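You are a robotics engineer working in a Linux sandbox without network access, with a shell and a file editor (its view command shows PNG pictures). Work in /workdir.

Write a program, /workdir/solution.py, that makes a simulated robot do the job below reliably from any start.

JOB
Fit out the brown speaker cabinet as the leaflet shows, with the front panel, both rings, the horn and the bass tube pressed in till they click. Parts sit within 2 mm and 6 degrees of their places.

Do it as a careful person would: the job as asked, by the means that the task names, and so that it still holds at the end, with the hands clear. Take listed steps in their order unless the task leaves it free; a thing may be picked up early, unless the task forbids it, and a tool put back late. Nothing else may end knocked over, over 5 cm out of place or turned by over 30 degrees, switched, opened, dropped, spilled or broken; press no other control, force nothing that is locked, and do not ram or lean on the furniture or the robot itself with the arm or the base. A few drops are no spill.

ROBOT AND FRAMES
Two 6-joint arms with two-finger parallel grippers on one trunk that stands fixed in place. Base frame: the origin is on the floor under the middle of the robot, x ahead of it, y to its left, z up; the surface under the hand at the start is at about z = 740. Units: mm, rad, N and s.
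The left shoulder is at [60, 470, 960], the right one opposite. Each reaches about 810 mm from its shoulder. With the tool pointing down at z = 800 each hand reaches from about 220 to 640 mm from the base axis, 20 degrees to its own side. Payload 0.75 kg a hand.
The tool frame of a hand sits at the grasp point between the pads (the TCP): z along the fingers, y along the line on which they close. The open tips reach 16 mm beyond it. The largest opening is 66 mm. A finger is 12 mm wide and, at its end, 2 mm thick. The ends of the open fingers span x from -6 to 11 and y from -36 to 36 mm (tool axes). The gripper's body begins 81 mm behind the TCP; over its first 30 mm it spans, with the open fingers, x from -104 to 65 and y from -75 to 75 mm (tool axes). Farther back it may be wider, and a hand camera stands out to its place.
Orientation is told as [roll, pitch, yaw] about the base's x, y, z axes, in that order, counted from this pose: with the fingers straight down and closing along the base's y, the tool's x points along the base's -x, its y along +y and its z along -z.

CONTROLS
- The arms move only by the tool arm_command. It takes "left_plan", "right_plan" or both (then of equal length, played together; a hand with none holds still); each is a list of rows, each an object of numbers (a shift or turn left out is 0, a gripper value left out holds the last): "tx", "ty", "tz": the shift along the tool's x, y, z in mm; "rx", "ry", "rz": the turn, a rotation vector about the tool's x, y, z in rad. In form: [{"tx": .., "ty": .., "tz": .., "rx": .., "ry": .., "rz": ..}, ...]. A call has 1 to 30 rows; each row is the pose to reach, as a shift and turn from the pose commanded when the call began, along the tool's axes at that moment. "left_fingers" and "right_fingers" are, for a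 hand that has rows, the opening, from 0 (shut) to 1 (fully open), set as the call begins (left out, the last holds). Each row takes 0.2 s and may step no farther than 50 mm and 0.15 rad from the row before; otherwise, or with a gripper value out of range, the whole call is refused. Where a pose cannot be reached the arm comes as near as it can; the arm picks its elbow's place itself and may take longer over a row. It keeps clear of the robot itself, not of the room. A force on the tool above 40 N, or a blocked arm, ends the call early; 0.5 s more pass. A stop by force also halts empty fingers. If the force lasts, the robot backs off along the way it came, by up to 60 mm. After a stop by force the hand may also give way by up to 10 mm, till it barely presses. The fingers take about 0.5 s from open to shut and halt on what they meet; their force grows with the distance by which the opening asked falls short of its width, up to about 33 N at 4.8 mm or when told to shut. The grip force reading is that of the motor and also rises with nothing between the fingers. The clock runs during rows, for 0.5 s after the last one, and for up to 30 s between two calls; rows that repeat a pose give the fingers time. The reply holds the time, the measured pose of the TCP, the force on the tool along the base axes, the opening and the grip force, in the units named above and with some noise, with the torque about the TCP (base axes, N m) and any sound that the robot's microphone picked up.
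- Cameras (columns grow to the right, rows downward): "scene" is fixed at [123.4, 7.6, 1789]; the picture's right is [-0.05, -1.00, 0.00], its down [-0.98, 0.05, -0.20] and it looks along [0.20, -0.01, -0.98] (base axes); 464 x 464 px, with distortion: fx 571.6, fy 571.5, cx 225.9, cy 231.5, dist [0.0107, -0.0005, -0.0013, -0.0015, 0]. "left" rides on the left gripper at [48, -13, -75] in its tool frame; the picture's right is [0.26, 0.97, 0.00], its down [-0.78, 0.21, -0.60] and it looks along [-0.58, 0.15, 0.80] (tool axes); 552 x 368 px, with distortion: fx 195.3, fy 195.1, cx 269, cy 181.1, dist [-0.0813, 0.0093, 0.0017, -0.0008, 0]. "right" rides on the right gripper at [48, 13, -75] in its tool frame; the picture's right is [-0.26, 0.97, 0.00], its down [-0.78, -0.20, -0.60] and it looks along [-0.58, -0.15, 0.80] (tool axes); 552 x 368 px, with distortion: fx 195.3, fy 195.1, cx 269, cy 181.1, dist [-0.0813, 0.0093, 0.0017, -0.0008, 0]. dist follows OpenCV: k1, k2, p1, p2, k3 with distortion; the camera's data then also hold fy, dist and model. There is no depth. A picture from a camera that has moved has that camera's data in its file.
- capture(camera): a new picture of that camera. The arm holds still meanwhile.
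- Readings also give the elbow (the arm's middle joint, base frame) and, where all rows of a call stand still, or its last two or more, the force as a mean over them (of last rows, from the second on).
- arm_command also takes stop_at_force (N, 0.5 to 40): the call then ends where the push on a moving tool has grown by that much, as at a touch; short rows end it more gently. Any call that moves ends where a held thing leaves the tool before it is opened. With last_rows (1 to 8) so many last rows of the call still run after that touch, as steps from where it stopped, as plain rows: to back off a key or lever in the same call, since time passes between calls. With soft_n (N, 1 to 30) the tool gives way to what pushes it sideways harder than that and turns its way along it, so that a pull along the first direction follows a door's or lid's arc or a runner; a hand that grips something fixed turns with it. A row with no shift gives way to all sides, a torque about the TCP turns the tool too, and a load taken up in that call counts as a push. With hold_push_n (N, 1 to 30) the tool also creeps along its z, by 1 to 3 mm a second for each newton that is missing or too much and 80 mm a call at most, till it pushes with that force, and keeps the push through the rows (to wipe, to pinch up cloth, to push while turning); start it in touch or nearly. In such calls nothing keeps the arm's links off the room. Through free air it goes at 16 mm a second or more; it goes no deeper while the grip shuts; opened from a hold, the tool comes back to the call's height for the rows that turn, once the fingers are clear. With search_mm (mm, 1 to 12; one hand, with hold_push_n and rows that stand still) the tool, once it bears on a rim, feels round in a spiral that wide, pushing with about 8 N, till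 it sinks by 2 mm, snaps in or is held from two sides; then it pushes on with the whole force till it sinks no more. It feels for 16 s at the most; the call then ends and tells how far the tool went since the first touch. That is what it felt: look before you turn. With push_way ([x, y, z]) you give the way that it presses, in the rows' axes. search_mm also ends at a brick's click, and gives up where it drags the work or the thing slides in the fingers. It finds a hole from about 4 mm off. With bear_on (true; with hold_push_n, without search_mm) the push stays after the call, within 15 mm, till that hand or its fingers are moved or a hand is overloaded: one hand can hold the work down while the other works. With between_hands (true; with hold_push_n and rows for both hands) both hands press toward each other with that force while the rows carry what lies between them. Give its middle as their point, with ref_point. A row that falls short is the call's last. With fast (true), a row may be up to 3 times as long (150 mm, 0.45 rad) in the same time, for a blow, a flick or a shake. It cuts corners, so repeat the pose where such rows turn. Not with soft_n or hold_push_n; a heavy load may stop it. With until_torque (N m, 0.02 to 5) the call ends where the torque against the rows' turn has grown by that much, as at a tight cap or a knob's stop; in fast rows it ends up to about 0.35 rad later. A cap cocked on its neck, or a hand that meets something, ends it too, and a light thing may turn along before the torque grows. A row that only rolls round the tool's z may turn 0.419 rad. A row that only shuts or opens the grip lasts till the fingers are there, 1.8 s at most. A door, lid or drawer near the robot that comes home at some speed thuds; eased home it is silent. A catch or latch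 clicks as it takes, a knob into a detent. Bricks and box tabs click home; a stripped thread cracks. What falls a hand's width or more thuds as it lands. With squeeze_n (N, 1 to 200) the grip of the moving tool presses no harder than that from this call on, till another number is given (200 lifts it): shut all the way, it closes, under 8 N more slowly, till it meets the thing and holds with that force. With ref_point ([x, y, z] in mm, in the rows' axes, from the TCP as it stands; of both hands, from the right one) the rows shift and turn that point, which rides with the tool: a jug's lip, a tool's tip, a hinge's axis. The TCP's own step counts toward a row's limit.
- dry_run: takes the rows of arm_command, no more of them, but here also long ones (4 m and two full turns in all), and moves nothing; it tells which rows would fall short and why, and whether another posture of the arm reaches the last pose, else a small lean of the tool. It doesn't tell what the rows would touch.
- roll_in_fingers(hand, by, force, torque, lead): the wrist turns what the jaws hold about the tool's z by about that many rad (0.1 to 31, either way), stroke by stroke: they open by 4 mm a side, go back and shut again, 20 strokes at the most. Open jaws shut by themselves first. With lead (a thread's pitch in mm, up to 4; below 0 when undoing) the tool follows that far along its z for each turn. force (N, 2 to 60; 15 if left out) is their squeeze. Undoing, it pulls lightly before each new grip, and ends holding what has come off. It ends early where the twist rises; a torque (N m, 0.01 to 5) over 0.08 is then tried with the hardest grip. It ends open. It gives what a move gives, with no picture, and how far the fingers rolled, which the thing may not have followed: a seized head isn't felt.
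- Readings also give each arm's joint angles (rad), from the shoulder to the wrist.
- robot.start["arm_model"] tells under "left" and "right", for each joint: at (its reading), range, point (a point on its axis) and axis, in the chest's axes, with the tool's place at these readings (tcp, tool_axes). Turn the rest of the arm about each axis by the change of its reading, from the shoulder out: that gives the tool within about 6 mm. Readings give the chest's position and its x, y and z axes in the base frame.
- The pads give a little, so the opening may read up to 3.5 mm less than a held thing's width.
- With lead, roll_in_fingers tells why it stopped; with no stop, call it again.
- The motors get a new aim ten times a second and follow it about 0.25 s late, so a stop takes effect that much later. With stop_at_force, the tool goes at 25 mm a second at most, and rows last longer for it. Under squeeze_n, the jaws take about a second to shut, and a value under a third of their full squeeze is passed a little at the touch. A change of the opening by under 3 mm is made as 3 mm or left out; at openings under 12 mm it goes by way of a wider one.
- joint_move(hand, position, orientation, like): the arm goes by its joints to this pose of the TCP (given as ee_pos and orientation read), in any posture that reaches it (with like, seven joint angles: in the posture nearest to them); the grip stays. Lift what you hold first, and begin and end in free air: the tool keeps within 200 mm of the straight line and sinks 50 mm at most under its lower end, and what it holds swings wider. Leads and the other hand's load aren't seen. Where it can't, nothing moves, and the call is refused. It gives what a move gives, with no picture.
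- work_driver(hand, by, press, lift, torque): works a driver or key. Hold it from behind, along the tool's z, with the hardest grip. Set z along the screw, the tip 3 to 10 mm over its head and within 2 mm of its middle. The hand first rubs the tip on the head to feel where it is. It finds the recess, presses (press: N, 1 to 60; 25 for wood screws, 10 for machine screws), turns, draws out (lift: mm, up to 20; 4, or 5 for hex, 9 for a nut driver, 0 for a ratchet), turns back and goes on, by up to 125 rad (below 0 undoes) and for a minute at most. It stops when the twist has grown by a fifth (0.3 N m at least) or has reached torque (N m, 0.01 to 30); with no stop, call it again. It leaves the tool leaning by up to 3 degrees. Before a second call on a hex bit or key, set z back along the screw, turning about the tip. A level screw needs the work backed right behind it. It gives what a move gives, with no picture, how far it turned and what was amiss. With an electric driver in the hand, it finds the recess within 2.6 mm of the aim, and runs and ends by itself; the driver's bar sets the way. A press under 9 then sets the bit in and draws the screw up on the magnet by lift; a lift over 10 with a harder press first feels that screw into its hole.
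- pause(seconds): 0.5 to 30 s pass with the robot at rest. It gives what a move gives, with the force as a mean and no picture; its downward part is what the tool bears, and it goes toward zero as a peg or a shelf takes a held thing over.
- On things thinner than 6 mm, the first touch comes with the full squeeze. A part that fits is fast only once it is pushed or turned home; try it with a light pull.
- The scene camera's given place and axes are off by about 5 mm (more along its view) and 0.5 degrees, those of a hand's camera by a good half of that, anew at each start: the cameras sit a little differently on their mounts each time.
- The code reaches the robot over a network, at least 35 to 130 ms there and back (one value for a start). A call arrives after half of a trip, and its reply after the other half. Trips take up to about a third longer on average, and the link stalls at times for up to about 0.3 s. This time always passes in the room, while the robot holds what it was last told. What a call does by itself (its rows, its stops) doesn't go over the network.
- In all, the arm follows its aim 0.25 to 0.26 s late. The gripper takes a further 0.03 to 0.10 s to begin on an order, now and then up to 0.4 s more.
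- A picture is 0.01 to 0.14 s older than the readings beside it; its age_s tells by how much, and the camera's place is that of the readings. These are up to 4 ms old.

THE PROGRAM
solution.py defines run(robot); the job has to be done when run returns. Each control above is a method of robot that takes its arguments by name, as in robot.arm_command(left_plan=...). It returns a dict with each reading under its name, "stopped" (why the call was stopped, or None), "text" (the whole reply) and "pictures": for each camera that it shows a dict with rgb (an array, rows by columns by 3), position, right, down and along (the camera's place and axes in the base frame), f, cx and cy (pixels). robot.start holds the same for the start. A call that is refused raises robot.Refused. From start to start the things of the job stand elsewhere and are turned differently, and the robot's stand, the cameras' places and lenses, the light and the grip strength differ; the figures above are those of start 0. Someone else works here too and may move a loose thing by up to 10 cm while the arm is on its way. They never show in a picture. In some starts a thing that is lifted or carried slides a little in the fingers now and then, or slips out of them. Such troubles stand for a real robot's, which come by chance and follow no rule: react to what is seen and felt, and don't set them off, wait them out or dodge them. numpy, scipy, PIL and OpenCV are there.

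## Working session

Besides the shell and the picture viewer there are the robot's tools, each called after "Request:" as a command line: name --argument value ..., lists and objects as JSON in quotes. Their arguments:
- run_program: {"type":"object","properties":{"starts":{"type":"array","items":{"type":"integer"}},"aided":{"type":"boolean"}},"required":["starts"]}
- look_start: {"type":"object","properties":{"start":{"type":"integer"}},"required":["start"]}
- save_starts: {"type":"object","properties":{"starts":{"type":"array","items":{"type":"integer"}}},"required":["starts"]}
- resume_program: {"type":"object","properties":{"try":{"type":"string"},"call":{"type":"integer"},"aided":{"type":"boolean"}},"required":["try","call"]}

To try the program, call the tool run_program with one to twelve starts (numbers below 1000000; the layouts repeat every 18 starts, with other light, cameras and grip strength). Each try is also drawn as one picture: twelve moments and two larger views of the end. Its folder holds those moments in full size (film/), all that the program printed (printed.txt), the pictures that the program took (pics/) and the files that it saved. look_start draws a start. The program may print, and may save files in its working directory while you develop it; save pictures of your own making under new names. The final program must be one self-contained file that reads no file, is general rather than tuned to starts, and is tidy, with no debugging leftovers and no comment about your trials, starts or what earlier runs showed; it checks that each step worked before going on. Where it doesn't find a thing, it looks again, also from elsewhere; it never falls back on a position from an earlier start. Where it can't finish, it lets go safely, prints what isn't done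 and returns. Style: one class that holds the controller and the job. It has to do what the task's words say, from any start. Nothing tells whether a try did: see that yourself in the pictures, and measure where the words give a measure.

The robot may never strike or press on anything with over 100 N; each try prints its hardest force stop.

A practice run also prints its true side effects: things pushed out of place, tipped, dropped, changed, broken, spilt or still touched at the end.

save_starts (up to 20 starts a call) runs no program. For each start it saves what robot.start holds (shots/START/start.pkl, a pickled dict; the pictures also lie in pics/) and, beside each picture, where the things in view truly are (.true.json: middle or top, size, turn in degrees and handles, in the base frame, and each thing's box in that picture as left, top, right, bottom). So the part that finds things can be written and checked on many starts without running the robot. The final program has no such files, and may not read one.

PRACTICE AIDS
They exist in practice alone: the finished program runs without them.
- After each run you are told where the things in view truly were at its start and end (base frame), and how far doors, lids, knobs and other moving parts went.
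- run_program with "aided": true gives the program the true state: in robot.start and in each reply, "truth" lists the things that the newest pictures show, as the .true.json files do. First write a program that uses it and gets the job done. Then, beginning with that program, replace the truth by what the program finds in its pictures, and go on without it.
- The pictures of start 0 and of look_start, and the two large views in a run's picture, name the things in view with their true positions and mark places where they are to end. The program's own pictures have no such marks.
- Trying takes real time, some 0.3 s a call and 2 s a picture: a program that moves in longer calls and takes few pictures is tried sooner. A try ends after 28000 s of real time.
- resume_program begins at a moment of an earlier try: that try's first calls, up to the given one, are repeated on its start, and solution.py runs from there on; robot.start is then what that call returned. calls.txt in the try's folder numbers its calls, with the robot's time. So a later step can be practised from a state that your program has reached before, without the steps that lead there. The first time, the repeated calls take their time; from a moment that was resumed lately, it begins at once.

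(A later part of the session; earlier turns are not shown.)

```bash
cd /workdir; cat src/60_plan* src/70_handling* src/80_job*
```

```text
    # ------------------------------------------------------------ planning

    def crowding(self, tool, opening, part):
        """How tight it is for the hand at a pose."""
        fingers, body = hand_points(round(opening))
        if self.room_for(carry(tool, fingers[fingers[:, 2] > 12]), [part]) < 0.5:
            return np.inf
        room = self.room_for(carry(tool, fingers[fingers[:, 2] <= 12]), [part])
        if room > -1:
            room = min(room, self.room_for(carry(tool, body), [part]) / 2 - 1)
        return 4 / np.clip(room, 1, 8) + 20 * max(1 - room, 0) if room > -1 else np.inf

    def best_hold(self, arm, part, pose, grasp, opening, rise=25, drops=(0,)):
        """The cheapest way for an arm to have a part at a pose in this grasp, or a drop above that pose."""
        best = Record(arm=arm, grasp=grasp, cost=np.inf)
        poses = alike(part.form, pose)
        strains = [strain(arm.rig, turned @ grasp.tool, rise) + grasp.cost for turned in poses]
        for k, drop in product(np.argsort(strains), drops):
            cost = strains[k] + 0.4 * drop
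            if cost + 0.5 < best.cost:
                cost += self.crowding(shifted(poses[k] @ grasp.tool, drop * Z), opening, part)
                if cost < best.cost:
                    best.cost, best.pose, best.drop = cost, poses[k], drop
        return best

    def best_take(self, arm, part, pose, grasp):
        return self.best_hold(arm, part, pose, grasp, grasp.taking)

    def best_put(self, arm, part, pose, grasp):
        return self.best_hold(arm, part, pose, grasp, grasp.leaving)

    def best_seating(self, arm, part, pose, grasp):
        rise, drops = HEIGHTS[part.name][0] + 18, DROPS.get(part.name, (0,))
        hold = self.best_hold(arm, part, pose, grasp, grasp.leaving, rise, drops)
        hold.cost *= 1.5
        return hold

    def holds(self, best, part, pose, choice=GRASPS):
        """All arms and grasps that serve at a pose, the cheapest first."""
        holds = [best(arm, part, pose, grasp) for arm, grasp in product(self.arms, choice[part.name])]
        return sorted((hold for hold in holds if hold.cost < np.inf), key=lambda hold: hold.cost)

    def best_pair(self, holds, best, part, pose, limit=np.inf):
        """Of these holds, the one that is cheapest if it has to serve at a second pose too: the cost and both."""
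        pair = np.inf, None, None
        for hold in holds:
            if hold.cost + 0.7 < min(pair[0], limit):
                second = best(hold.arm, part, pose, hold.grasp)
                if hold.cost + second.cost < pair[0]:
                    pair = hold.cost + second.cost, hold, second
        return pair

    def free_spots(self, part, arms):
        """Poses in which a part can rest on the table between the arms, with their costs, the likeliest first."""
        free, corner = np.ones((600, 400), np.uint8), np.array([0, -600])
        free[:, :int(self.edge / 2) + 1] = 0
        for form, pose in [*self.others(part), (self.leaflet.form, self.leaflet.pose)]:
            cv2.fillConvexPoly(free, ((footprint(form, pose) - corner) / 2).round().astype(np.int32), 0)
        room = 2 * cv2.distanceTransform(free, cv2.DIST_L2, 3)
        middle = np.clip(self.cabinet.pose[1, 3], -100, 0)
        places = block(np.arange(self.edge, self.leaflet.pose[0, 3], 8), middle + np.arange(-200, 220, 8), [TABLE])
        far = np.maximum(np.max([norm(places - arm.rig.shoulder, axis=1) for arm in arms], 0), 600) / 50
        spots, chance = [], np.random.default_rng(0)
        for rest, angle in product(RESTS.get(part.name, [frame()]), np.arange(0, 360, 15) * DEGREE):
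            pose = frame(axes=turn_z(angle)) @ rest
            if carry(pose, part.form.corners)[:, 2].min() > 2:
                continue
            rim = footprint(part.form, pose)
            rim = np.vstack([rim, (rim + np.roll(rim, 1, 0)) / 2, rim / 2])
            columns, rows = ((places[:, None, :2] + rim - corner) / 2).round().astype(int).T
            spare = room[rows.clip(0, 599), columns.clip(0, 399)].min(0)
            spots += [(15 / min(spare[k], 25), far[k] + chance.exponential(1.5), pose, places[k], rest)
                      for k in np.nonzero(spare > 6)[0]]
        spots = sorted(spots, key=lambda spot: spot[0] + spot[1])[:600]
        return [(cost, shifted(pose, place), rest) for cost, _, pose, place, rest in spots]

    def relay(self, part, takes, onward, best):
        """Better a plan by a carry to a spot where one of the onward holds can take over.  Gives such spots too."""
        useful = []
        for count, (cost, pose, rest) in enumerate(self.free_spots(part, (takes[0].arm, onward[0].arm))):
            if count > 60 and best.cost < 14 + count / 15:
                break
            cost += DETOUR - 3
            cost += self.best_pair(onward, self.best_take, part, pose, best.cost - cost - takes[0].cost)[0]
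            if cost + takes[0].cost < best.cost:
                useful.append((cost, pose))
                first, take, put = self.best_pair(takes, self.best_put, part, pose, best.cost - cost)
                if cost + first < best.cost:
                    best = Record(cost=cost + first, take=take, put=put, rest=rest, spot=pose)
        return best, [pose for _, pose in sorted(useful, key=lambda spot: spot[0])]

    def plan(self, part, seat):
        """The next carry for a part: to its seat, or to a spot from which one or two more bring it there."""
        arm, goal = self.holder(part), self.cabinet.pose @ seat
        takes = [Record(arm=arm, grasp=arm.grasp, cost=0)] if arm else self.holds(self.best_take, part, part.pose)
        cost, take, put = self.best_pair(takes, self.best_seating, part, goal)
        best = Record(cost=cost, take=take, put=put, rest=None)
        if takes and cost > takes[0].cost + DETOUR and (onward := self.holds(self.best_seating, part, goal)):
            best, spots = self.relay(part, takes, onward, best)
            for spot in spots[:4]:
                if best.cost == np.inf and (onward := self.holds(self.best_put, part, spot)):
                    best = self.relay(part, takes, onward, best)[0]
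        return best


    # ------------------------------------------------------------ handling

    def holder(self, part):
        return next((arm for arm in self.arms if arm.load is part), None)

    def hover(self, arm, tool, rise):
        self.travel(arm, drawn_in(arm.rig, shifted(tool, rise * Z), 0))

    def rise(self, arm, by):
        self.glide(arm, drawn_in(arm.rig, shifted(self.tool(arm), by * Z), 0), 12)

    def spot(self, arm, item, slack):
        """Look at a thing that should be near by, and give the view.  If it has gone, find it and start anew."""
        view = self.look(arm)
        if not self.sight(view, item, slack):
            if not self.seek(item, [view], around(item.pose, 140)):
                self.find_again(item, item.pose)
            raise Trouble(f"the {item.name} wasn't where it had been seen")
        return view

    def lower(self, arm, goal, point, free=False):
        """Go down to a pose in short steps.  Gives how far above it the hand was held up."""
        behind, above = 0, -self.miss(arm, goal, point)[2]
        while above > 0.6 and behind < 6:
            step = min(above, np.clip(above / 4, 3, 6))
            self.inch(arm, shifted(goal, (above - step - behind) * Z), point, free)
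            before, above = above, -self.miss(arm, goal, point)[2]
            behind = behind + 2 if before - above < 0.4 * step else max(behind - 2, 0)
        if free and above > 2.5:
            raise Trouble(f"the {arm.hand} hand is held up")
        return above

    def centre(self, arm, goal, within, drag=False):
        """Bring the fingertips sideways to where a pose has them.  To drag, aim beyond by what friction holds back."""
        beyond = np.zeros(3)
        for _ in range(6 if drag else 2):
            miss = self.miss(arm, goal, FINGERTIP)
            if norm(miss[:2]) > within or abs(miss[5]) > DEGREE:
                self.inch(arm, shifted(goal, beyond), FINGERTIP, free=False)
                beyond += 0.6 * drag * self.miss(arm, goal, FINGERTIP)[:3] * [1, 1, 0]

    def press(self, arm, point, most):
        """Push straight down at a point of the tool, harder and harder up to a force, or till it clicks."""
        clicks = self.clicks
        for force in np.arange(8, most + 1, 6):
            levers = -jacobian(arm.rig, arm.joints, point)[2]
            aim = arm.joints + arm.sag + force * levers / JOINT_STIFFNESS + arm.play * np.tanh(levers / 100)
            if not self.send(arm, np.linspace(arm.aim, aim, 3)[[1, 2, 2]]) or self.clicks > clicks:
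                break
        self.send(arm, np.linspace(arm.aim, arm.joints + arm.sag, 3)[1:])

    def pick(self, part, take):
        """Take a part off the table and see that it is in the fingers."""
        arm, grasp, turned = take.arm, take.grasp, inv(part.pose) @ take.pose

        def goal(height=0):
            return shifted(part.pose @ turned @ grasp.tool, height * Z)

        self.hover(arm, goal(), 65)
        self.set_fingers(arm, grasp.taking)
        self.review(arm, self.spot(arm, part, 5), part)
        self.glide(arm, goal(22))
        self.spot(arm, part, 2)
        self.lower(arm, goal(10), FINGERTIP, free=True)
        self.centre(arm, goal(9), 2)
        if self.lower(arm, goal(), FINGERTIP) < 2.5:
            self.centre(arm, goal(), 2)
            self.set_fingers(arm, 0, grasp.squeeze)
        if not -grasp.give < arm.opening - grasp.width < 2.5:
            self.set_fingers(arm, grasp.taking)
            raise Trouble(f"the fingers missed the {part.name}")
        off = step_between(inv(grasp.tool), inv(self.tool(arm)) @ part.pose @ turned)
        arm.load, arm.grasp, arm.doubts = part, grasp, 0
        arm.grip = arm.taken = nudged(inv(grasp.tool), off * [1, 0, 1, 0, 1, 0])
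        self.rise(arm, 25)
        self.sight_load(arm, self.look(arm))

    def let_go(self, arm):
        arm.load = None
        self.set_fingers(arm, arm.grasp.leaving)

    def set_down(self, part, plan):
        """Put the load on a free spot of the table, by feel alone if the camera can't tell how it is held."""
        arm, by_feel = plan.put.arm, plan.put.arm.doubts > 1
        self.hover(arm, plan.put.pose @ inv(arm.grip), 45)
        view = self.look(arm)
        if not by_feel:
            self.sight_load(arm, view)
        self.review(arm, view, part)
        goal, point = plan.put.pose @ inv(arm.grip), arm.grip[:3, 3]
        if not by_feel:
            self.glide(arm, shifted(goal, 15 * Z))
            self.lower(arm, shifted(goal, 7 * Z), point, free=True)
        self.lower(arm, shifted(goal, -2 * Z), point)
        self.let_go(arm)
        part.pose, part.rest = plan.spot, plan.rest
        self.rise(arm, 45)
        self.spot(arm, part, 4)

    def lay_aside(self, arm):
        """Put the load down on any free spot."""
        part = arm.load
        for _, pose, rest in self.free_spots(part, [arm]):
            put = self.best_put(arm, part, pose, arm.grasp)
            if put.cost < np.inf:
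                return self.set_down(part, Record(put=put, spot=pose, rest=rest))
        raise Trouble(f"there is no room to put the {part.name} down")

    def overlook(self, arm, tool):
        """Go to this pose, or beside it if the load would hide the cabinet there, and look at both."""
        rim = carry(self.cabinet.pose, spots((-116, 116), (-38, 38), RIM + 1.5, (15, 2)))

        def share(pose):
            view = self.from_pose(arm, arm.view, pose, arm.opening)
            return unhidden(view, rim, [(arm.load.form, pose @ arm.grip)]).mean()

        poses = [drawn_in(arm.rig, shifted(tool, aside * self.cabinet.pose[:3, 1]), 0) for aside in (0, 50, -50)]
        self.travel(arm, poses[0] if share(poses[0]) > 0.25 else max(poses, key=share))
        self.sight_load(arm, self.spot(arm, self.cabinet, 5))

    def over(self, arm, seat, height):
        """The tool's pose that has the load so high over its seat, and the load's place in the tool's frame."""
        return shifted(self.cabinet.pose @ seat, height * Z) @ inv(arm.grip), arm.grip[:3, 3]

    def line_up(self, arm, seat, height):
        """Bring the load down to a height over its seat, by what the camera sees of both, till it is right over it."""
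        for tries in range(4):
            if tries:
                self.glide(arm, self.over(arm, seat, height + 16)[0])
            self.lower(arm, *self.over(arm, seat, height + 9), free=True)
            view = self.look(arm)
            self.sight(view, self.cabinet, 1.2)
            self.sight_load(arm, view)
            self.lower(arm, *self.over(arm, seat, height), free=True)
            if norm(self.miss(arm, *self.over(arm, seat, height))[:2]) < 0.9 + 0.2 * tries:
                break

    def insert(self, part, put, seat):
        """Bring the load down into its seat, press it home if it must click, and let go."""
        arm, (clear, tight), clicks = put.arm, HEIGHTS[part.name], self.clicks
        self.overlook(arm, self.over(arm, seat, clear + 32)[0])
        self.glide(arm, self.over(arm, seat, clear + 18)[0])
        self.line_up(arm, seat, max(tight + 1.5, put.drop))
        if self.lower(arm, *self.over(arm, seat, put.drop)) > 5:
            raise Trouble(f"the {part.name} catches on its way in")
        if part.name in CLICKING and not put.drop and self.clicks == clicks:
            self.press(arm, arm.grip[:3, 3], 32)
        self.let_go(arm)
        part.pose, part.rest = self.cabinet.pose @ seat, None
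        self.rise(arm, 35 + max(RIM - seat[2, 3] - part.form.high[2], 0))

    def push(self, part, seat):
        """Press a part in the cabinet home with the fingertips, or drag the foam to its place.  Gives the arm."""
        holds = self.holds(self.best_take, part, part.pose, PUSHES)
        if not holds:
            raise Trouble(f"the fingertips can't get at the {part.name}")
        arm, tool = holds[0].arm, inv(self.cabinet.pose) @ holds[0].pose @ holds[0].grasp.tool
        rise, move = 30 + max(RIM - tool[2, 3], 0), seat @ inv(part.pose) @ self.cabinet.pose
        self.hover(arm, self.cabinet.pose @ tool, rise)
        self.set_fingers(arm, holds[0].grasp.taking)
        self.spot(arm, self.cabinet, 2.5)
        self.glide(arm, shifted(self.cabinet.pose @ tool, 16 * Z))
        self.lower(arm, shifted(self.cabinet.pose @ tool, 7 * Z), FINGERTIP, free=True)
        self.lower(arm, shifted(self.cabinet.pose @ tool, -1.5 * Z), FINGERTIP)
        if part.name == "foam":
            move = frame([*move[:2, 3], 0], turn_z(heading(move)))
            self.centre(arm, self.cabinet.pose @ move @ inv(self.cabinet.pose) @ self.tool(arm), 0.5, drag=True)
        else:
            self.press(arm, FINGERTIP, 38 if part.name in CLICKING else 14)
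        self.rise(arm, rise + 8)
        self.set_fingers(arm, FULL_OPENING)
        return arm

    def fit(self, part, put):
        """Put the load into its seat and see that it is home, with a few pushes if need be."""
        arm, seat, clicks = put.arm, inv(self.cabinet.pose) @ put.pose, self.clicks
        self.insert(part, put, seat)
        part.tries += 1
        loose = part.name == "foam"
        for pushes in range(5 if loose else 3):
            if pushes:
                arm = self.push(part, seat)
            off = self.sight_seated(arm, part, seat)
            aside, askew, allowed = norm(off[:2]), norm(off[3:]) / DEGREE, 0.9 + 0.15 * (part.tries + pushes)
            placed = aside < (allowed if loose else 3.5) and off[2] < allowed + 0.5 and askew < 3 * allowed + 1
            if self.clicks > clicks if part.name in CLICKING else placed:
                self.things = [item for item in self.things if item is not part]
                inside = inv(self.cabinet.pose) @ part.pose if loose else seat
                self.cabinet.form = merged((self.cabinet.form, frame()), (part.form, inside))
                return
            if off[2] > 3 if loose else aside > 3.5:
                break
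        raise Trouble(f"the {part.name} isn't home")

    # ------------------------------------------------------------ the job

    def back_off(self):
        """Lift each hand out of a tight place."""
        for arm in self.arms:
            for _ in range(4):
                if not arm.parked and self.room_in_flight(arm, self.tool(arm)) < 12:
                    self.rise(arm, 22)

    def keep_trying(self, count, action, *arguments):
        for left in reversed(range(count)):
            try:
                return action(*arguments)
            except Trouble as trouble:
                if not left:
                    raise
                print(f"Trying again: {trouble}.")

    def carry_once(self, name, seat):
        """Bring a part of this name one carry nearer to its seat.  Tells whether it is home."""
        self.back_off()
        for arm in self.arms:
            if arm.load and arm.doubts > 1:
                self.lay_aside(arm)
        parts = [item for item in self.things if item.name == name]
        for part in parts:
            if part.lost:
                self.find_again(part, part.pose)
        begun = [part for part in parts if self.holder(part) or part.rest is None]
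        plan, part = min(((self.plan(part, seat), part) for part in begun or parts), key=lambda pair: pair[0].cost)
        if plan.cost == np.inf:
            raise Trouble(f"no way is found to bring the {name} to its place")
        if not self.holder(part):
            self.pick(part, plan.take)
        if plan.rest is None:
            self.fit(part, plan.put)
        else:
            self.set_down(part, plan)
        return plan.rest is None

    def fit_part(self, name, u, z):
        for _ in range(5):
            if self.keep_trying(9, self.carry_once, name, frame((u, 0, z))):
                return
        raise Trouble(f"the {name} can't be brought to its place")

    def withdraw(self, arm):
        """Put down what a hand still holds, and bring it clear."""
        self.back_off()
        if arm.load:
            self.lay_aside(arm)
        if not arm.parked:
            self.park(arm)

    def work(self):
        steps = list(STEPS)
        try:
            self.survey()
            while steps:
                self.fit_part(*steps[0])
                steps.pop(0)
            print("The cabinet is fitted out.")
        except Trouble as trouble:
            print(f"Giving up: {trouble}.  Not fitted: {', '.join(step[0] for step in steps)}.")
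        for arm in sorted(self.arms, key=lambda arm: arm.parked):
            try:
                self.keep_trying(3, self.withdraw, arm)
            except Trouble as trouble:
                print(f"The {arm.hand} hand isn't clear: {trouble}.")


def run(robot):
    SpeakerFitter(robot).work()
```

```bash
cd /workdir; cat dev/harness.py; cat dev/sum.sh dev/log.sh dev/cfg.py; ls runs | tail -40
```

```text
"""Development wrapper: logs, saves state for resume, saves annotated views."""
import os,sys,pickle,time,traceback,json
from dbg import *
import job
CFG=json.load(open('/workdir/tmp/cfg.json'))
KEY={'brown speaker cabinet':'cabinet','green crossover board':'board','foam block':'foam','cabinet brace':'brace','woofer':'woofer','tweeter':'tweeter','grey front panel':'panel','silver trim ring':'ring','red tweeter horn':'horn','black bass tube':'tube','brace stand':'stand'}
def f1(v): return '['+' '.join('%.1f'%x for x in v)+']'
def st(v): return f1(v[:3])+f1(np.array(v[3:])/DEGREE)
class Dev(SpeakerFitter):
    base=0; npic=0; depth=0
    def n(s): return s.base+len(s.robot.calls)
    def say(s,*a): print(f"{s.n():4d} {s.reply['clock']:5.0f}s",*a,flush=True)
    def save(s,tag):
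        d={k:v for k,v in vars(s).items() if k not in('robot','base')}; d['reply']={k:v for k,v in d['reply'].items() if k!='pictures'}
        pickle.dump(d,open(f'state_{s.n()}.pkl','wb')); s.say('STATE',tag,'real %.0f cpu %.0f'%(time.time()-T0,time.process_time()))
    def snapshot(s,arm):
        r=s.robot.capture(camera=arm.hand); v=make_view(r['pictures'][arm.hand],np.eye(4)); v.n=s.n(); s.truth=v.truth=r.get('truth'); s.npic+=1
        np.save(f'v{v.n}.npy',r['pictures'][arm.hand]['rgb']); return v
    def look(s,arm):
        v=super().look(arm)
        pickle.dump(dict(hand=arm.hand,camera=v.camera,lens=v.lens,dist=v.distortion,tool=s.tool(arm),opening=arm.opening,joints=arm.joints,
            things=[(t.name,t.pose) for t in s.things],load=arm.load and arm.load.name,seated=getattr(s,'done',0),truth=v.truth),open(f'v{v.n}.pkl','wb')); return v
    def tru(s,view,item):
        if not getattr(view,'truth',None) or item.pose is None: return ''
        T=view.truth['things'] if isinstance(view.truth,dict) else view.truth
        c=[t for t in T if KEY.get(t['name'])==item.name]
        if not c: return ''
        t=min(c,key=lambda t:norm(np.subtract(t['centre'],item.pose[:3,3]))); return f"T{f1(t['centre'])} y{t['yaw']} t{t['tilt']} z{t['foot_top_z']}"
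    def sight(s,view,item,slack):
        b=item.pose; ok=super().sight(view,item,slack); f=LAST[0]
        if not ok or norm((item.pose-b)[:3,3])>(4 if s.depth else 1.2): s.say('  sight',item.name,'' if ok else 'FAIL',f and 'q%.2f n%d'%(f.quality,f.count),st(step_between(b,item.pose)),s.tru(view,item))
        return ok
    def review(s,*a):
        s.depth+=1
        try: super().review(*a)
        finally: s.depth-=1
    def sight_load(s,arm,view):
        b=arm.taken; t=s.tool(arm); ALL.clear()
        try: super().sight_load(arm,view)
        finally: s.say('  load','SLID' if arm.taken is not b else '',qs(),st(step_between(b,arm.grip)),'w%.1f'%arm.opening,s.tru(view,arm.load))
    def seek(s,item,views,*a):
        ok=super().seek(item,views,*a); s.say('  seek',item.name,len(views),ok and f1([*item.pose[:2,3],heading(item.pose@inv(item.rest))/DEGREE])); return ok
    def calibrate(s,arm):
        r=super().calibrate(arm); s.say('calibrated',arm.hand,f1(s.cabinet.pose[:3,3]),f1(s.leaflet.pose[:3,3])); return r
    def plan(s,part,seat):
        t=time.process_time(); p=super().plan(part,seat)
        s.say('plan',part.name,'%.1f'%p.cost,*([p.take.arm.hand,'w%.0f'%p.take.grasp.width,'tilt %.0f'%(np.arccos(-(p.put.pose@p.put.grasp.tool)[2,2].clip(-1,1))/DEGREE),'drop',p.put.drop,'seat' if p.rest is None else 'relay '+f1(p.spot[:2,3])] if p.cost<np.inf else []),'(%.0fs)'%(time.process_time()-t)); return p
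    def lower(s,arm,goal,point,free=False):
        n=s.n(); r=super().lower(arm,goal,point,free)
        if not free or r>1: s.say('  lower left %.1f'%r,'calls',s.n()-n,'miss',st(s.miss(arm,goal,point)),'F',f1(s.reply[arm.hand+'_ft_force']))
        return r
    def line_up(s,arm,seat,h):
        n=s.n(); super().line_up(arm,seat,h); s.say('  lined up',s.n()-n,st(s.miss(arm,*s.over(arm,seat,h))),'F',f1(s.reply[arm.hand+'_ft_force']))
    def press(s,arm,point,most):
        b=s.tool(arm)@frame(point); n=len(s.robot.calls); c=s.clicks; super().press(arm,point,most); r=s.clicks>c
        s.say('  press',r,st(step_between(b,s.tool(arm)@frame(point))),' '.join(f1(c[2][arm.hand+'_ft_force'])+'z%.1f'%c[2][arm.hand+'_ee_pos'][2] for c in s.robot.calls[n:])); return r
    def set_fingers(s,arm,opening,*a):
        super().set_fingers(arm,opening,*a)
        if not opening: s.say('  shut w%.1f'%arm.opening,s.reply[arm.hand+'_gripper_force'])
    def sight_seated(s,arm,part,seat):
        o=None; ALL.clear()
        try: o=super().sight_seated(arm,part,seat); return o
        finally: s.say('  seated',qs(),o is not None and st(o),s.tru(s,part))
    def push(s,*a): s.say('  push'); return super().push(*a)
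    def carry_once(s,*a):
        if getattr(s,'again',0)==s.done+1 and not any(x.load for x in s.arms): s.save('again')
        s.again=s.done+1; return super().carry_once(*a)
    def work(s):
        if not hasattr(s,'done'): s.survey(); s.done=0; s.say('edge',s.edge)
        while s.done<min(len(STEPS),CFG.get('until',99)):
            s.save(f'{s.done} {STEPS[s.done][0]}'); s.fit_part(*STEPS[s.done]); s.done+=1
        s.save('end')
        for arm in sorted(s.arms,key=lambda a:a.parked): s.withdraw(arm)
LAST=[None,None]; _find=job.find
ALL=[]
def qs(): return 'q'+'/'.join('%.0f'%(100*f.quality) if f else '-' for f in ALL)
def find_(*a,**k): LAST[:]=_find(*a,**k),LAST[0]; ALL.append(LAST[0]); return LAST[0]
job.find=find_
def run(robot):
    out=sys.stdout; sys.stdout=open('log.txt','w',buffering=1)
    try: run_(robot)
    finally:
        sys.stdout=out; L=open('log.txt').read().split('\n'); print('\n'.join([l[:110] for l in L if l.startswith(('Trying','GAVE'))][:8]+L[-2:]))
def run_(robot):
    global T0; T0=time.time(); spy=Spy(robot)
    if isinstance(CFG.get('state'),dict): CFG['state']=CFG['state'].get(os.getcwd().split('start')[-1].split('_')[0])
    if CFG.get('state'):
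        d=Dev.__new__(Dev); vars(d).update(pickle.load(open(CFG['state'],'rb'))); d.robot=spy; d.base=int(CFG['state'].split('_')[-1][:-4])
    else: d=Dev(spy)
    for t in d.things:
        if t is not d.cabinet: t.form=FORMS[t.name]
        if not hasattr(t,'lost'): t.lost=False; t.tries=0
    for a in d.arms:
        a.doubts=getattr(a,'doubts',0)
        if not hasattr(a,'ways'): a.ways=np.zeros(6); a.sag[0]=0; a.friction_doubt=[np.diag(z)**2 for z in zip(JOINT_SAG,JOINT_PLAY/3)]
    spy.base=d.base
    try: d.work()
    except Trouble as e: print("GAVE UP",e)
    except Exception: print(traceback.format_exc()[-700:])
    pickle.dump(spy.calls,open('calls.pkl','wb')); d.say('pictures',d.npic,'real %.0f cpu %.0f'%(time.time()-T0,time.process_time()),'MB',__import__('resource').getrusage(0).ru_maxrss//1000)
if CFG.get('exp'): exec(open(CFG['exp']).read())
#!/bin/sh
# notable lines of runs
for r in "$@"; do echo "== $r"; sh /workdir/dev/log.sh $r | grep -E "again:|GAVE|Error|^\[|push|SLID|FAIL|pictures|REFUSED|relay|False" | grep -v "snap\|click" | cut -c1-150 | head -${N:-25}; done
#!/bin/sh
# condensed log: log.sh run [from] [to]
awk -v a=${2:-0} -v b=${3:-99999} '/^Traceback/{exit} {if ($1+0>0) n=$1+0; if (n>=a && n<=b) print}' /workdir/runs/$1/$(test -f /workdir/runs/$1/log.txt && echo log.txt || echo printed.txt) | sed -E 's/ +/ /g; s/ F \[/ F[/; s/ real [0-9]+ cpu [0-9]+//; s/^ ?([0-9]+) [0-9]+s/\1/; s/-0\.0/0/g; s/ 0\.0/ 0/g; s/\[0\.0/[0/g; s/([0-9])\.0([] ,])/\1\2/g' | cut -c1-170
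"""cfg.py until [run:call ...] [exp.py]"""
import sys,json
c={'until':int(sys.argv[1]),'state':{a.split(':')[0].split('start')[1]:'/workdir/runs/%s/state_%s.pkl'%tuple(a.split(':')) for a in sys.argv[2:] if ':' in a}}
for a in sys.argv[2:]:
    if a.endswith('.py'): c['exp']='/workdir/'+a
json.dump(c,open('/workdir/tmp/cfg.json','w'))
022_start36
023_start40
024_start40
025_start40
026_start40
027_start40
028_start40
029_start40
030_start36
031_start36
032_start36
033_start1
034_start36
035_start36
036_start37
036_start38
036_start39
036_start40
036_start41
036_start42
036_start43
036_start44
036_start45
036_start46
036_start47
036_start48
037_start48
038_start48
039_start48
040_start48
041_start48
042_start39
043_start37
043_start41
043_start42
043_start43
043_start44
043_start46
043_start49
043_start50
```

```bash
cd /workdir; for r in runs/043_start*; do echo == $r; sh dev/log.sh $(basename $r) | grep -E "SLID|again:|plan.*inf" | cut -c1-150 | head -14; done
```

```text
== runs/043_start37
74 load SLID q45/88 [0 1.3 0.7][-2.6 0 -0.8] w5.5 T[456 37 784] y-91 t1 z[760, 808]
Trying again: the brace has slid in the fingers.
106 load SLID q63/83 [-0.3 -0.5 0.5][0.6 0.2 -1] w5.5 T[265 -47 788] y90 t1 z[765, 812]
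182 load SLID q79/87 [-0.3 -0.2 3.6][-0.2 -0.1 -1.1] w4.9 T[290 26 786] y61 t1 z[762, 810]
Trying again: the foam wasn't where it had been seen.
268 load SLID q54/59/59/57/51/51/73 [16.2 0.4 -18.6][-0.5 69.6 -1.4] w30.2 T[331 20 779] y-63 t1 z[761, 798]
Trying again: the foam has slid in the fingers.
269 plan foam inf (24s)
Trying again: no way is found to bring the foam to its place.
269 plan foam inf (24s)
Trying again: no way is found to bring the foam to its place.
269 plan foam inf (23s)
Trying again: no way is found to bring the foam to its place.
269 plan foam inf (23s)
== runs/043_start41
79 load SLID q57/73 [3 0 3.5][1.7 4.7 -1.5] w5 T[559 181 787] y-85 t2 z[763, 810]
88 load SLID q61/62/45/54/72 [14.9 -0.7 -17.8][-7.3 46.5 1.3] w5 T[451 -50 840] y-95 t6 z[814, 867]
Trying again: the brace has slid in the fingers.
88 plan brace inf (140s)
Trying again: no way is found to bring the brace to its place.
88 plan brace inf (146s)
Trying again: no way is found to bring the brace to its place.
88 plan brace inf (144s)
Trying again: no way is found to bring the brace to its place.
88 plan brace inf (136s)
Trying again: no way is found to bring the brace to its place.
88 plan brace inf (138s)
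Trying again: no way is found to bring the brace to its place.
88 plan brace inf (138s)
== runs/043_start42
73 load SLID q48/80 [0.4 -0.7 1][2.4 0.6 -0.1] w5.2 T[526 91 793] y-109 t1 z[770, 817]
75 load SLID q52/68/61/69/57/59/34/61 [-0.5 0.7 1.9][-0.3 0 -0.2] w5.2 T[367 26 814] y-90 t2 z[790, 838]
106 load SLID q49/78 [0.1 -0.7 3.1][0.6 0 -0.4] w5.2 T[363 25 782] y-91 t1 z[758, 806]
184 load SLID q64/80 [-0.4 -0.1 4.6][-0.5 0.2 -0.8] w4.9 T[382 24 784] y-106 t1 z[760, 808]
Trying again: the brace has slid in the fingers.
248 load SLID q36/50/51/47/39/35/31/52 [0.6 -0.3 3][0.2 -0.3 0] w29.5 T[381 38 794] y89 t1 z[776, 813]
277 load SLID q55/58/61/57/82 [8.5 0.9 -10.9][-0.9 57.6 -1.3] w30.1 T[382 31 780] y90 t1 z[761, 798]
Trying again: the foam has slid in the fingers.
279 plan foam inf (55s)
Trying again: no way is found to bring the foam to its place.
279 plan foam inf (52s)
Trying again: no way is found to bring the foam to its place.
279 plan foam inf (58s)
Trying again: no way is found to bring the foam to its place.
== runs/043_start43
76 load SLID q75/86 [-1 0.2 2.2][0.5 0.2 1.1] w5.3 T[519 138 788] y-90 t1 z[764, 811]
78 load SLID q69/80 [-1 0.2 1.5][0.5 -1.6 -0.4] w5.3 T[392 -43 860] y-85 t0 z[836, 884]
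152 load SLID q76/90 [-0.6 -0.3 -0.4][0.2 1.5 -0.3] w5.3 T[315 71 780] y89 t1 z[756, 804]
416 load SLID q70/86 [-0.8 -0.1 2.4][-0.9 1.4 -0.4] w30.4 T[470 -40 854] y-8 t0 z[843, 866]
563 load SLID q65/70/71/71/72 [-0.4 0.2 -0.2][0.4 0.6 -0.3] w37.8 T[552 66 771] y-62 t1 z[763, 778]
658 load SLID q51/59/61/59/58/46/26/36 [-1.3 0.4 -0.7][0.7 0.5 0] w57 T[349 69 790] y-72 t0 z[785, 795]
753 load SLID q64/79 [-1.9 -0.8 -0.1][1.3 -0.9 0.9] w31 T[445 188 781] y-172 t85 z[764, 798]
756 load SLID q72/80 [-0.8 -1.2 -1.3][1.4 -1.6 0.9] w31 T[366 -42 863] y79 t0 z[841, 885]
Trying again: the tube catches on its way in.
779 load SLID q69/77 [0.7 0.9 0.6][-1 1.2 -0.6] w31 T[366 -45 868] y78 t2 z[845, 891]
805 load SLID q76/85 [-0.8 -0.8 -0.6][0.9 -1.4 0.6] w31 T[366 -44 846] y78 t1 z[824, 868]
== runs/043_start44
Trying again: the right camera's views of the cabinet don't agree.
94 load SLID q50/69/64/55/46/66/45/48 [0.8 -0.2 1.9][1.5 2.3 -0.5] w4.9 T[518 57 790] y-86 t1 z[767, 814]
96 load SLID q51/63/59/57/36/49/48/40 [1.2 0.3 1.4][-0.8 0 0.5] w4.9 T[342 -147 856] y-89 t3 z[831, 881]
101 load SLID q57/62/55/49/39/66/45/31 [-22 -0.4 7.9][-6.6 -31.4 4.9] w4.9 T[343 -145 839] y-89 t3 z[814, 864]
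Trying again: the brace has slid in the fingers.
103 load SLID q23/75 [-4.4 -0.1 -1.1][1.8 8.3 -0.7] w4.9 T[323 55 816] y-91 t29 z[781, 851]
Trying again: the brace has slid in the fingers.
105 load SLID q51/55/60/41/69/74/42/48 [24.2 0.8 -6.9][4.1 20.5 -3.7] w4.9 T[318 62 812] y-89 t21 z[779, 844]
Trying again: the brace has slid in the fingers.
108 load SLID q49/53/50/43/34/47/57/54 [25.6 -0.9 -25.6][-8.4 59.3 0.8] w4.9 T[342 -144 859] y-88 t0 z[836, 883]
Trying again: the brace has slid in the fingers.
108 plan brace inf (51s)
Trying again: no way is found to bring the brace to its place.
108 plan brace inf (49s)
== runs/043_start46
75 load SLID q58/68/59/65/45/64/62/58 [-0.1 0.2 2][1.4 0.5 0.3] w4.8 T[354 -105 855] y-82 t0 z[832, 879]
99 load SLID q65/71/61/73 [-17.3 0 4.8][-5.6 -18.7 0.1] w4.8 T[355 -103 838] y-82 t1 z[815, 862]
Trying again: the brace has slid in the fingers.
102 load SLID q31/64/93 [16.9 -0.2 -7][5.1 18.3 0.4] w4.8 T[295 -23 813] y-17 t19 z[781, 844]
Trying again: the brace has slid in the fingers.
108 load SLID q64/66/56/73 [-2 0.2 1.9][-5.3 -19.4 2.9] w4.8 T[354 -104 836] y-82 t0 z[812, 859]
Trying again: the brace has slid in the fingers.
112 load SLID q61/94 [2.2 -0.1 -1.8][5.3 19.7 -2.9] w4.8 T[302 -19 811] y0 t21 z[778, 843]
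Trying again: the brace has slid in the fingers.
122 load SLID q61/67/50/65/58/67/70/46 [22.4 -1 -24.5][-7.4 62.4 -0.1] w4.8 T[355 -104 833] y-82 t0 z[809, 856]
Trying again: the brace has slid in the fingers.
123 plan brace inf (73s)
Trying again: no way is found to bring the brace to its place.
123 plan brace inf (73s)
== runs/043_start49
77 load SLID q77/84 [0 0 2.4][0.6 0.8 1] w5 T[509 141 788] y-90 t0 z[765, 812]
123 load SLID q63/79 [-0.8 0.5 1][0.2 -0.2 0.7] w5.3 T[560 139 796] y-90 t1 z[772, 820]
129 load SLID q50/75 [0.2 -0.3 3][0.4 -2.4 -0.4] w5.3 T[488 -48 836] y-90 t3 z[811, 861]
192 load SLID q67/67/67/63/85 [8.3 -0.4 -7.8][-0.3 60.5 -0.2] w38.6 T[401 107 801] y60 t2 z[782, 820]
Trying again: the foam has slid in the fingers.
197 load SLID q27/55/71 [11.7 0.4 -11.9][0 31 -0.3] w38.6 T[437 134 799] y29 t60 z[773, 824]
Trying again: the foam has slid in the fingers.
198 plan foam inf (51s)
Trying again: no way is found to bring the foam to its place.
198 plan foam inf (52s)
Trying again: no way is found to bring the foam to its place.
198 plan foam inf (51s)
Trying again: no way is found to bring the foam to its place.
198 plan foam inf (55s)
== runs/043_start50
76 load SLID q66/69/64/74 [-17.3 0 2][-3.8 -15 0.6] w4.8 T[341 -82 854] y-93 t1 z[830, 878]
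Trying again: the brace has slid in the fingers.
78 load SLID q46/64/85 [16.9 0.1 0.6][4.6 14 0.3] w4.8 T[342 42 811] y-106 t15 z[781, 841]
Trying again: the brace has slid in the fingers.
81 load SLID q62/68/65/74 [-16.8 0 3.3][-4.6 -15.2 0.1] w4.8 T[342 -83 858] y-92 t2 z[834, 883]
Trying again: the brace has slid in the fingers.
83 load SLID q46/53/82 [17 0 -2.6][4.9 15.5 -0.2] w4.8 T[334 13 814] y-106 t16 z[783, 844]
Trying again: the brace has slid in the fingers.
97 load SLID q56/64/56/48/44/43/58/63 [0.2 -0.3 -3.3][0 -0.5 -0.5] w4.8 T[341 -80 839] y-92 t1 z[815, 863]
Trying again: the brace catches on its way in.
201 load SLID q84/97 [-0.1 -0.3 0.1][0.3 -1.3 -0.5] w4.8 T[443 -90 836] y-93 t1 z[812, 861]
Trying again: the brace has slid in the fingers.
Trying again: the brace catches on its way in.
Trying again: the brace catches on its way in.
```

```bash
cd /workdir; sh dev/log.sh 043_start50 84 400 | head -90
```

```text
84 plan brace 1.9 left w6 tilt 18 drop 0 seat (0s)
86 load q60/65/65/49/57/65/60/59 [0 0 -0.1][0.2 0 0] w4.8 T[343 -83 864] y-92 t1 z[840, 888]
92 load q73/78 [0.1 0 0][-0.1 0.2 -0.1] w4.8 T[342 -82 837] y-92 t1 z[814, 861]
97 load SLID q56/64/56/48/44/43/58/63 [0.2 -0.3 -3.3][0 -0.5 -0.5] w4.8 T[341 -80 839] y-92 t1 z[815, 863]
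103 lined up 16 [0.6 -0.6 -0.5][1.1 0.7 -0.2] F[3.9 -6.9 -0.1]
115 lower left 14.3 calls 12 miss [-0.8 2.4 -14.3][-0.1 -0.1 0.3] F[-0.4 -0.9 1.7]
Trying again: the brace catches on its way in.
118 plan brace 1.9 left w6 tilt 18 drop 0 seat (0s)
120 load q69/70/71/46/47/57/57/57 [-0.1 0 0][0 0.8 0.1] w4.8 T[342 -85 858] y-93 t1 z[834, 882]
126 load q72/73 [0 0 0.1][0 0.8 0.1] w4.8 T[343 -86 835] y-92 t0 z[811, 858]
132 load q73/74 [0 0 0][0 0.6 0.1] w4.8 T[343 -84 835] y-92 t1 z[811, 858]
136 lined up 15 [-0.9 0.3 0][1.1 0.7 0] F[3.5 -5.4 0]
152 lower left 0.4 calls 16 miss [-0.6 1.1 -0.4][-0.4 -0.6 0.3] F[-2.2 2.4 2.3]
155 seated q84/88/95 [0.1 -2.6 -1.1][2.4 0.9 0.3] T[343 -86 771] y-92 t0 z[748, 795]
155 STATE 1 brace
155 plan brace 6.9 right w6 tilt 29 drop 0 seat (0s)
163 sight brace q0.96 n54 [-1.4 0.7 0.3][0 -0.1 -0.5] T[424 115 768] y-110 t0 z[745, 792]
172 lower left -2.5 calls 5 miss [1.3 1.6 2.5][-0.5 0.4 -0.2] F[-1.6 -2.9 0.6]
174 shut w4.8 32.7
176 load q95 [0.3 0 0][-0.2 -0.8 -0.3] w4.8 T[425 115 788] y-109 t0 z[765, 812]
178 load q93/95 [0.1 0 -0.1][-0.1 -0.7 -0.4] w4.8 T[444 -90 864] y-92 t2 z[840, 888]
182 load q92/96 [0.2 0 -0.1][-0.1 -0.7 -0.4] w4.8 T[444 -90 835] y-92 t1 z[811, 859]
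192 load q92/97 [0.2 0 -0.1][-0.1 -0.6 -0.4] w4.8 T[441 -90 835] y-93 t1 z[811, 859]
201 load SLID q84/97 [-0.1 -0.3 0.1][0.3 -1.3 -0.5] w4.8 T[443 -90 836] y-93 t1 z[812, 861]
Trying again: the brace has slid in the fingers.
202 plan brace 3.1 right w6 tilt 31 drop 0 seat (0s)
204 load q97 [0 0 0][0 0 0] w4.8 T[443 -91 855] y-92 t2 z[831, 879]
209 load q95 [0 0 0][0 0 0] w4.8 T[444 -89 834] y-92 t2 z[810, 859]
217 load q95 [0 0 0][0 0 0] w4.8 T[444 -90 837] y-93 t2 z[812, 861]
229 load q95 [0 0 0][0 0 0] w4.8 T[442 -90 836] y-93 t2 z[812, 861]
232 lined up 27 [0.3 0.8 -0.1][-0.1 -0.1 -0.1] F[-4.2 -2.3 1]
244 lower left 27.1 calls 12 miss [-2.2 -2.6 -27.1][-0.5 0.4 0.2] F[-1.8 0.4 8.2]
Trying again: the brace catches on its way in.
246 plan brace 3.1 right w6 tilt 31 drop 0 seat (0s)
248 sight cabinet q0.71 n366 [1.8 3.4 -0.3][0 0.2 0.7] T[411 -85 771] y-92 t0 z[740, 802]
248 load q92/93 [0.1 0 0][-0.1 -0.2 -0.1] w4.8 T[443 -90 859] y-92 t3 z[834, 885]
253 load q89/94 [0.1 0 0][0 -0.2 -0.1] w4.8 T[447 -84 836] y-92 t4 z[811, 861]
264 load q94 [0.2 0 0][-0.1 -0.1 0] w4.8 T[445 -86 835] y-92 t4 z[809, 861]
267 lined up 18 [0.6 0.1 0][0.3 -0.1 0] F[-3.6 -2.8 0.6]
273 lower left 44.1 calls 6 miss [-4.3 -1.5 -44.1][-0.9 0.7 0.5] F[-2.4 -5.2 11.5]
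Trying again: the brace catches on its way in.
274 plan brace 3.1 right w6 tilt 31 drop 0 seat (0s)
276 sight cabinet q0.70 n417 [3.2 8 -0.1][0 0 1.5] T[414 -77 771] y-90 t0 z[740, 802]
276 load SLID q53/96 [7.5 -0.4 2.8][0.4 10.3 0.1] w4.8 T[444 -82 860] y-91 t12 z[831, 889]
Trying again: the brace has slid in the fingers.
276 plan brace 2.2 right w6 tilt 21 drop 0 seat (0s)
278 load q79/83 [0.1 0 0][0 0.1 0] w4.8 T[445 -78 851] y-90 t2 z[827, 875]
282 load SLID q58/87 [1.8 0.2 5.3][-0.6 5.5 1.3] w4.8 T[449 -78 829] y-91 t3 z[805, 854]
291 load q74/78 [0 0 0.1][0 0 0] w4.8 T[449 -78 835] y-90 t3 z[810, 860]
303 load q88/90 [0 0 0][0 -0.2 0] w4.8 T[449 -79 835] y-90 t3 z[810, 860]
311 load SLID q82/91 [-1.9 -0.2 -0.1][-0.2 -2.6 0.3] w4.8 T[449 -78 836] y-90 t3 z[811, 861]
Trying again: the brace has slid in the fingers.
312 plan brace 2 right w6 tilt 18 drop 0 seat (0s)
314 load q73/78 [0 0 0.1][0 0.2 0] w4.8 T[447 -79 854] y-89 t1 z[830, 877]
321 load SLID q73/81 [1.7 0.1 2][-0.2 3 -0.2] w4.8 T[450 -77 836] y-89 t2 z[812, 860]
324 lined up 9 [0.1 -0.4 -0.2][0.4 -0.4 0] F[-5.6 -3.6 0.5]
339 lower left 12.4 calls 15 miss [-1.2 -1.2 -12.4][-0.3 0.2 0] F[-1.4 -1.6 5.8]
Trying again: the brace catches on its way in.
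342 plan brace 2 right w6 tilt 18 drop 0 seat (0s)
344 sight cabinet q0.79 n565 [0.2 -1.6 -0.1][-0.1 0.1 -0.2] T[414 -79 771] y-90 t0 z[740, 802]
344 load SLID q82/90 [0.4 0.3 0.8][-0.6 0.5 0.1] w4.8 T[450 -78 861] y-90 t1 z[836, 885]
349 load q77/81 [0.1 0 0][0 -0.5 0] w4.8 T[450 -81 838] y-89 t3 z[813, 862]
354 lined up 9 [-0.1 0.1 0.6][-0.2 -0.2 0.1] F[0.7 1.1 0.4]
368 lower left -0.7 calls 14 miss [0.3 0.1 0.7][-0.1 0.1 0] F[0.9 0.9 1.3]
371 seated q81/86/90 [-0.5 -0.1 0][0 -0.1 0.2] T[450 -79 771] y-90 t0 z[748, 795]
371 STATE 2 foam
371 plan foam 15.7 left w48 tilt 0 drop 0 relay [344.4 80.5] (2s)
377 sight foam q0.84 n134 [1.1 -1.4 1.2][-0.6 0 0.2] T[390 233 758] y-94 t0 z[740, 776]
379 sight foam FAIL q0.07 n136 [0 0 0][0 0 0] T[463 178 758] y-87 t0 z[740, 776]
379 seek foam 1 [469.7 177.8 -178]
Trying again: the foam wasn't where it had been seen.
379 STATE again
379 plan foam 15.7 left w48 tilt 0 drop 0 relay [344.4 80.5] (2s)
394 lower left -1.1 calls 5 miss [-1 -0.7 1.1][-0.1 0 0] F[-1.7 0.9 1.3]
395 shut w42.2 3.1
397 load SLID q64/69/69/65/46/77/80 [13.6 0.6 -13.1][0.6 73.4 0.2] w38 T[465 180 785] y-86 t0 z[767, 804]
Trying again: the foam has slid in the fingers.
398 plan foam inf (57s)
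Trying again: no way is found to bring the foam to its place.
398 plan foam inf (61s)
Trying again: no way is found to bring the foam to its place.
398 plan foam inf (60s)
Trying again: no way is found to bring the foam to its place.
398 plan foam inf (59s)
Trying again: no way is found to bring the foam to its place.
398 plan foam inf (55s)
Trying again: no way is found to bring the foam to its place.
398 plan foam inf (56s)
Trying again: no way is found to bring the foam to its place.
398 plan foam inf (55s)
```

```bash
cd /workdir; for r in runs/036_start*; do echo == $r; sh dev/log.sh $(basename $r) | grep -E "SLID" | awk '{s=$0; gsub(/[][]/," ",s); n=split(s,a," "); m=0; for(i=5;i<=10;i++){v=a[i]<0?-a[i]:a[i]; if(v>m)m=v}; if(m>3.5) print $0}' | cut -c1-140 | head -5; done; cat dev/aims.py
```

```text
== runs/036_start37
== runs/036_start38
75 load SLID q0.69 q0.82 [-0.2 -0.4 3.3][0.8 -0.1 0.7] w4.8 T[456 139 787] y-101 t1 z[763, 810]
77 load SLID q0.63 q0.71 [0.1 0.3 -2.4][-0.9 -0.3 -0.7] w4.8 T[334 -46 857] y-91 t1 z[833, 881]
136 load SLID q0.63 q0.83 [-0.4 -0.4 1.5][0.8 -0.3 0.2] w4.8 T[504 127 797] y-103 t0 z[773, 821]
217 load SLID q0.83 q0.95 [2 0 0][-0.6 2.1 -0.2] w29.8 T[473 -49 790] y87 t1 z[772, 809]
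374 load SLID q0.56 q0.65 [0.6 -0.2 0.6][0.3 1.3 0] w30.3 T[415 -46 835] y5 t1 z[823, 847]
== runs/036_start39
77 load SLID q0.66 q0.87 [-0.5 -0.1 2.2][1.4 0 0.3] w5.2 T[485 230 791] y-82 t1 z[768, 815]
84 load SLID q0.78 q0.85 [-0.4 0.4 2.6][-0.1 0.1 0.2] w5.2 T[360 -6 840] y-90 t1 z[816, 863]
219 load SLID q0.65 q0.77 [0.2 -0.6 -1.8][0.8 3.1 -0.4] w30.1 T[350 278 783] y-100 t0 z[765, 801]
234 load SLID q0.66 q0.74 [-3.1 -0.2 1.2][0.2 -7.1 0.5] w30.1 T[499 -11 785] y-92 t2 z[766, 804]
241 load SLID q0.59 q0.75 [2.1 0 -3.4][-3.6 18 -4.1] w30.1 T[497 -6 782] y-91 t5 z[762, 802]
== runs/036_start40
82 load SLID q0.62 q0.76 [2.9 -0.2 4.3][-0.1 0.6 0.1] w4.7 T[343 -143 856] y-93 t1 z[832, 881]
175 load SLID q0.57 q0.93 [-0.5 -1 -1.2][1.1 1.4 -0.1] w5.1 T[371 14 785] y-166 t1 z[762, 809]
178 load SLID q0.50 q0.89 [-0.3 0.6 4.4][-1.3 -1.2 0.1] w5.1 T[444 -144 856] y-93 t1 z[832, 880]
241 load SLID q0.43 q0.55 [0.6 -0.2 0.8][-0.7 1.5 -0.3] w29.2 T[538 154 784] y-144 t1 z[765, 802]
243 load SLID q0.47 q0.54 [0.2 -0.6 -2][0.7 -1.5 -0.4] w29.2 T[363 15 803] y-120 t1 z[784, 821]
== runs/036_start41
== runs/036_start42
== runs/036_start43
== runs/036_start44
== runs/036_start45
88 load SLID q0.69 q0.78 [-1.7 0.3 0.3][0 -1.2 0.5] w5.2 T[353 -137 860] y-93 t2 z[835, 884]
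99 load SLID q0.69 q0.76 [0.5 -0.1 0.5][0.6 2.2 -0.3] w5.2 T[351 -133 833] y-93 t0 z[810, 857]
280 load SLID q0.53 q0.63 [-0.2 0.2 1.4][1 -0.2 -0.9] w29.2 T[326 10 784] y-74 t1 z[766, 803]
297 load SLID q0.47 q0.59 [-0.4 0.1 -0.5][-0.8 -0.4 1.1] w29.2 T[490 -143 780] y-94 t1 z[762, 799]
672 load SLID q0.53 q0.61 [-0.6 0.1 -1.1][0.6 1.3 -0.1] w57.5 T[483 -139 854] y-120 t1 z[849, 860]
== runs/036_start46
== runs/036_start47
112 load SLID q0.70 q0.86 [-0.2 0.5 -0.6][-0.7 -0.6 -0.3] w4.9 T[449 38 788] y-81 t1 z[764, 811]
152 load SLID q0.53 q0.80 [1.3 -0.2 5.5][1.4 0.6 0.4] w4.9 T[488 47 790] y-80 t1 z[766, 814]
181 load SLID q0.75 q0.89 [-0.2 0.4 -0.6][-0.9 -0.2 0.3] w5.3 T[317 -31 790] y-89 t1 z[766, 813]
208 load SLID q0.68 q0.85 [0.8 0.1 1.6][1.4 -2 -1] w4.9 T[377 -199 856] y-93 t2 z[831, 880]
214 load SLID q0.76 q0.85 [-0.2 -0.3 5.2][-0.5 0.5 0.4] w4.9 T[377 -195 831] y-95 t2 z[807, 856]
== runs/036_start48
78 load SLID q0.59 q0.82 [-0.8 1.2 -2][-1 3.2 0.5] w5.2 T[545 87 788] y-87 t2 z[764, 811]
95 load SLID q0.73 q0.85 [0.3 -0.3 0.8][0.3 -1.7 -0.1] w5.2 T[414 -108 837] y-88 t4 z[811, 862]
111 load SLID q0.80 q0.89 [-1.4 -0.2 0.9][0.6 -1.4 -0.1] w5.2 T[414 -108 835] y-89 t1 z[811, 859]
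188 load SLID q0.87 q0.98 [-0.6 -0.1 1.3][1.1 0.4 0.5] w5.2 T[595 92 793] y-87 t1 z[769, 816]
221 load SLID q0.61 q0.84 [0 -0.6 -0.2][0.6 -0.7 -0.1] w5.2 T[368 55 787] y-105 t1 z[764, 811]
from dbg import *
def aims(run):
    """(n,hand,nrows,aim,joints,force,fingers) for each move of a from-scratch run"""
    C=pickle.load(open(f'/workdir/runs/{run}/calls.pkl','rb')); cmd={}; out=[]
    for n,(name,kw,r) in enumerate(C,1):
        if name=='joint_move': h=kw['hand']; cmd[h]=frame(kw['position'],Rotation.from_euler('xyz',kw['orientation']).as_matrix()@STRAIGHT_DOWN); rows=0
        elif name=='arm_command':
            h='left' if 'left_plan' in kw else 'right'; row=list(kw[h+'_plan'][-1].values()); rows=len(kw[h+'_plan']); cmd[h]=cmd[h]@frame(row[:3],turn(row[3:]))
        else: continue
        rig=make_rig(h); j=np.array(r[h+'_joint angles'])[[0,1,3,4,5,6]]
        miss=step_between(forward(rig,j),toolof(r,h)); w=np.repeat([5e-3,.7],3); S=jacobian(rig,j)*w[:,None]; j=j+np.linalg.solve(S.T@S+np.eye(6),S.T@(w*miss))
        out.append(Record(n=n,h=h,rows=rows,aim=inverse(rig,cmd[h]),j=j,F=r[h+'_ft_force'],p=np.array(r[h+'_ee_pos']),fing=h+'_fingers' in kw,t=r['clock']))
        if r['stopped']: cmd[h]=forward(rig,j)
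    return out
if __name__=='__main__':
    import sys; A=aims(sys.argv[1]); f=lambda v:' '.join('%3.0f'%x for x in 1e3*v)
    for a,b in zip(A,A[1:]):
        if int(sys.argv[2])<=b.n<=int(sys.argv[3]): print(b.n,b.h[0],'r%d'%b.rows,'F'*b.fing,'daim',f(b.aim-a.aim),'| dj',f(b.j-a.j),'| lead',f(b.aim-b.j),'|',(b.p-a.p).round(1),b.F)
    print(b.j)
```

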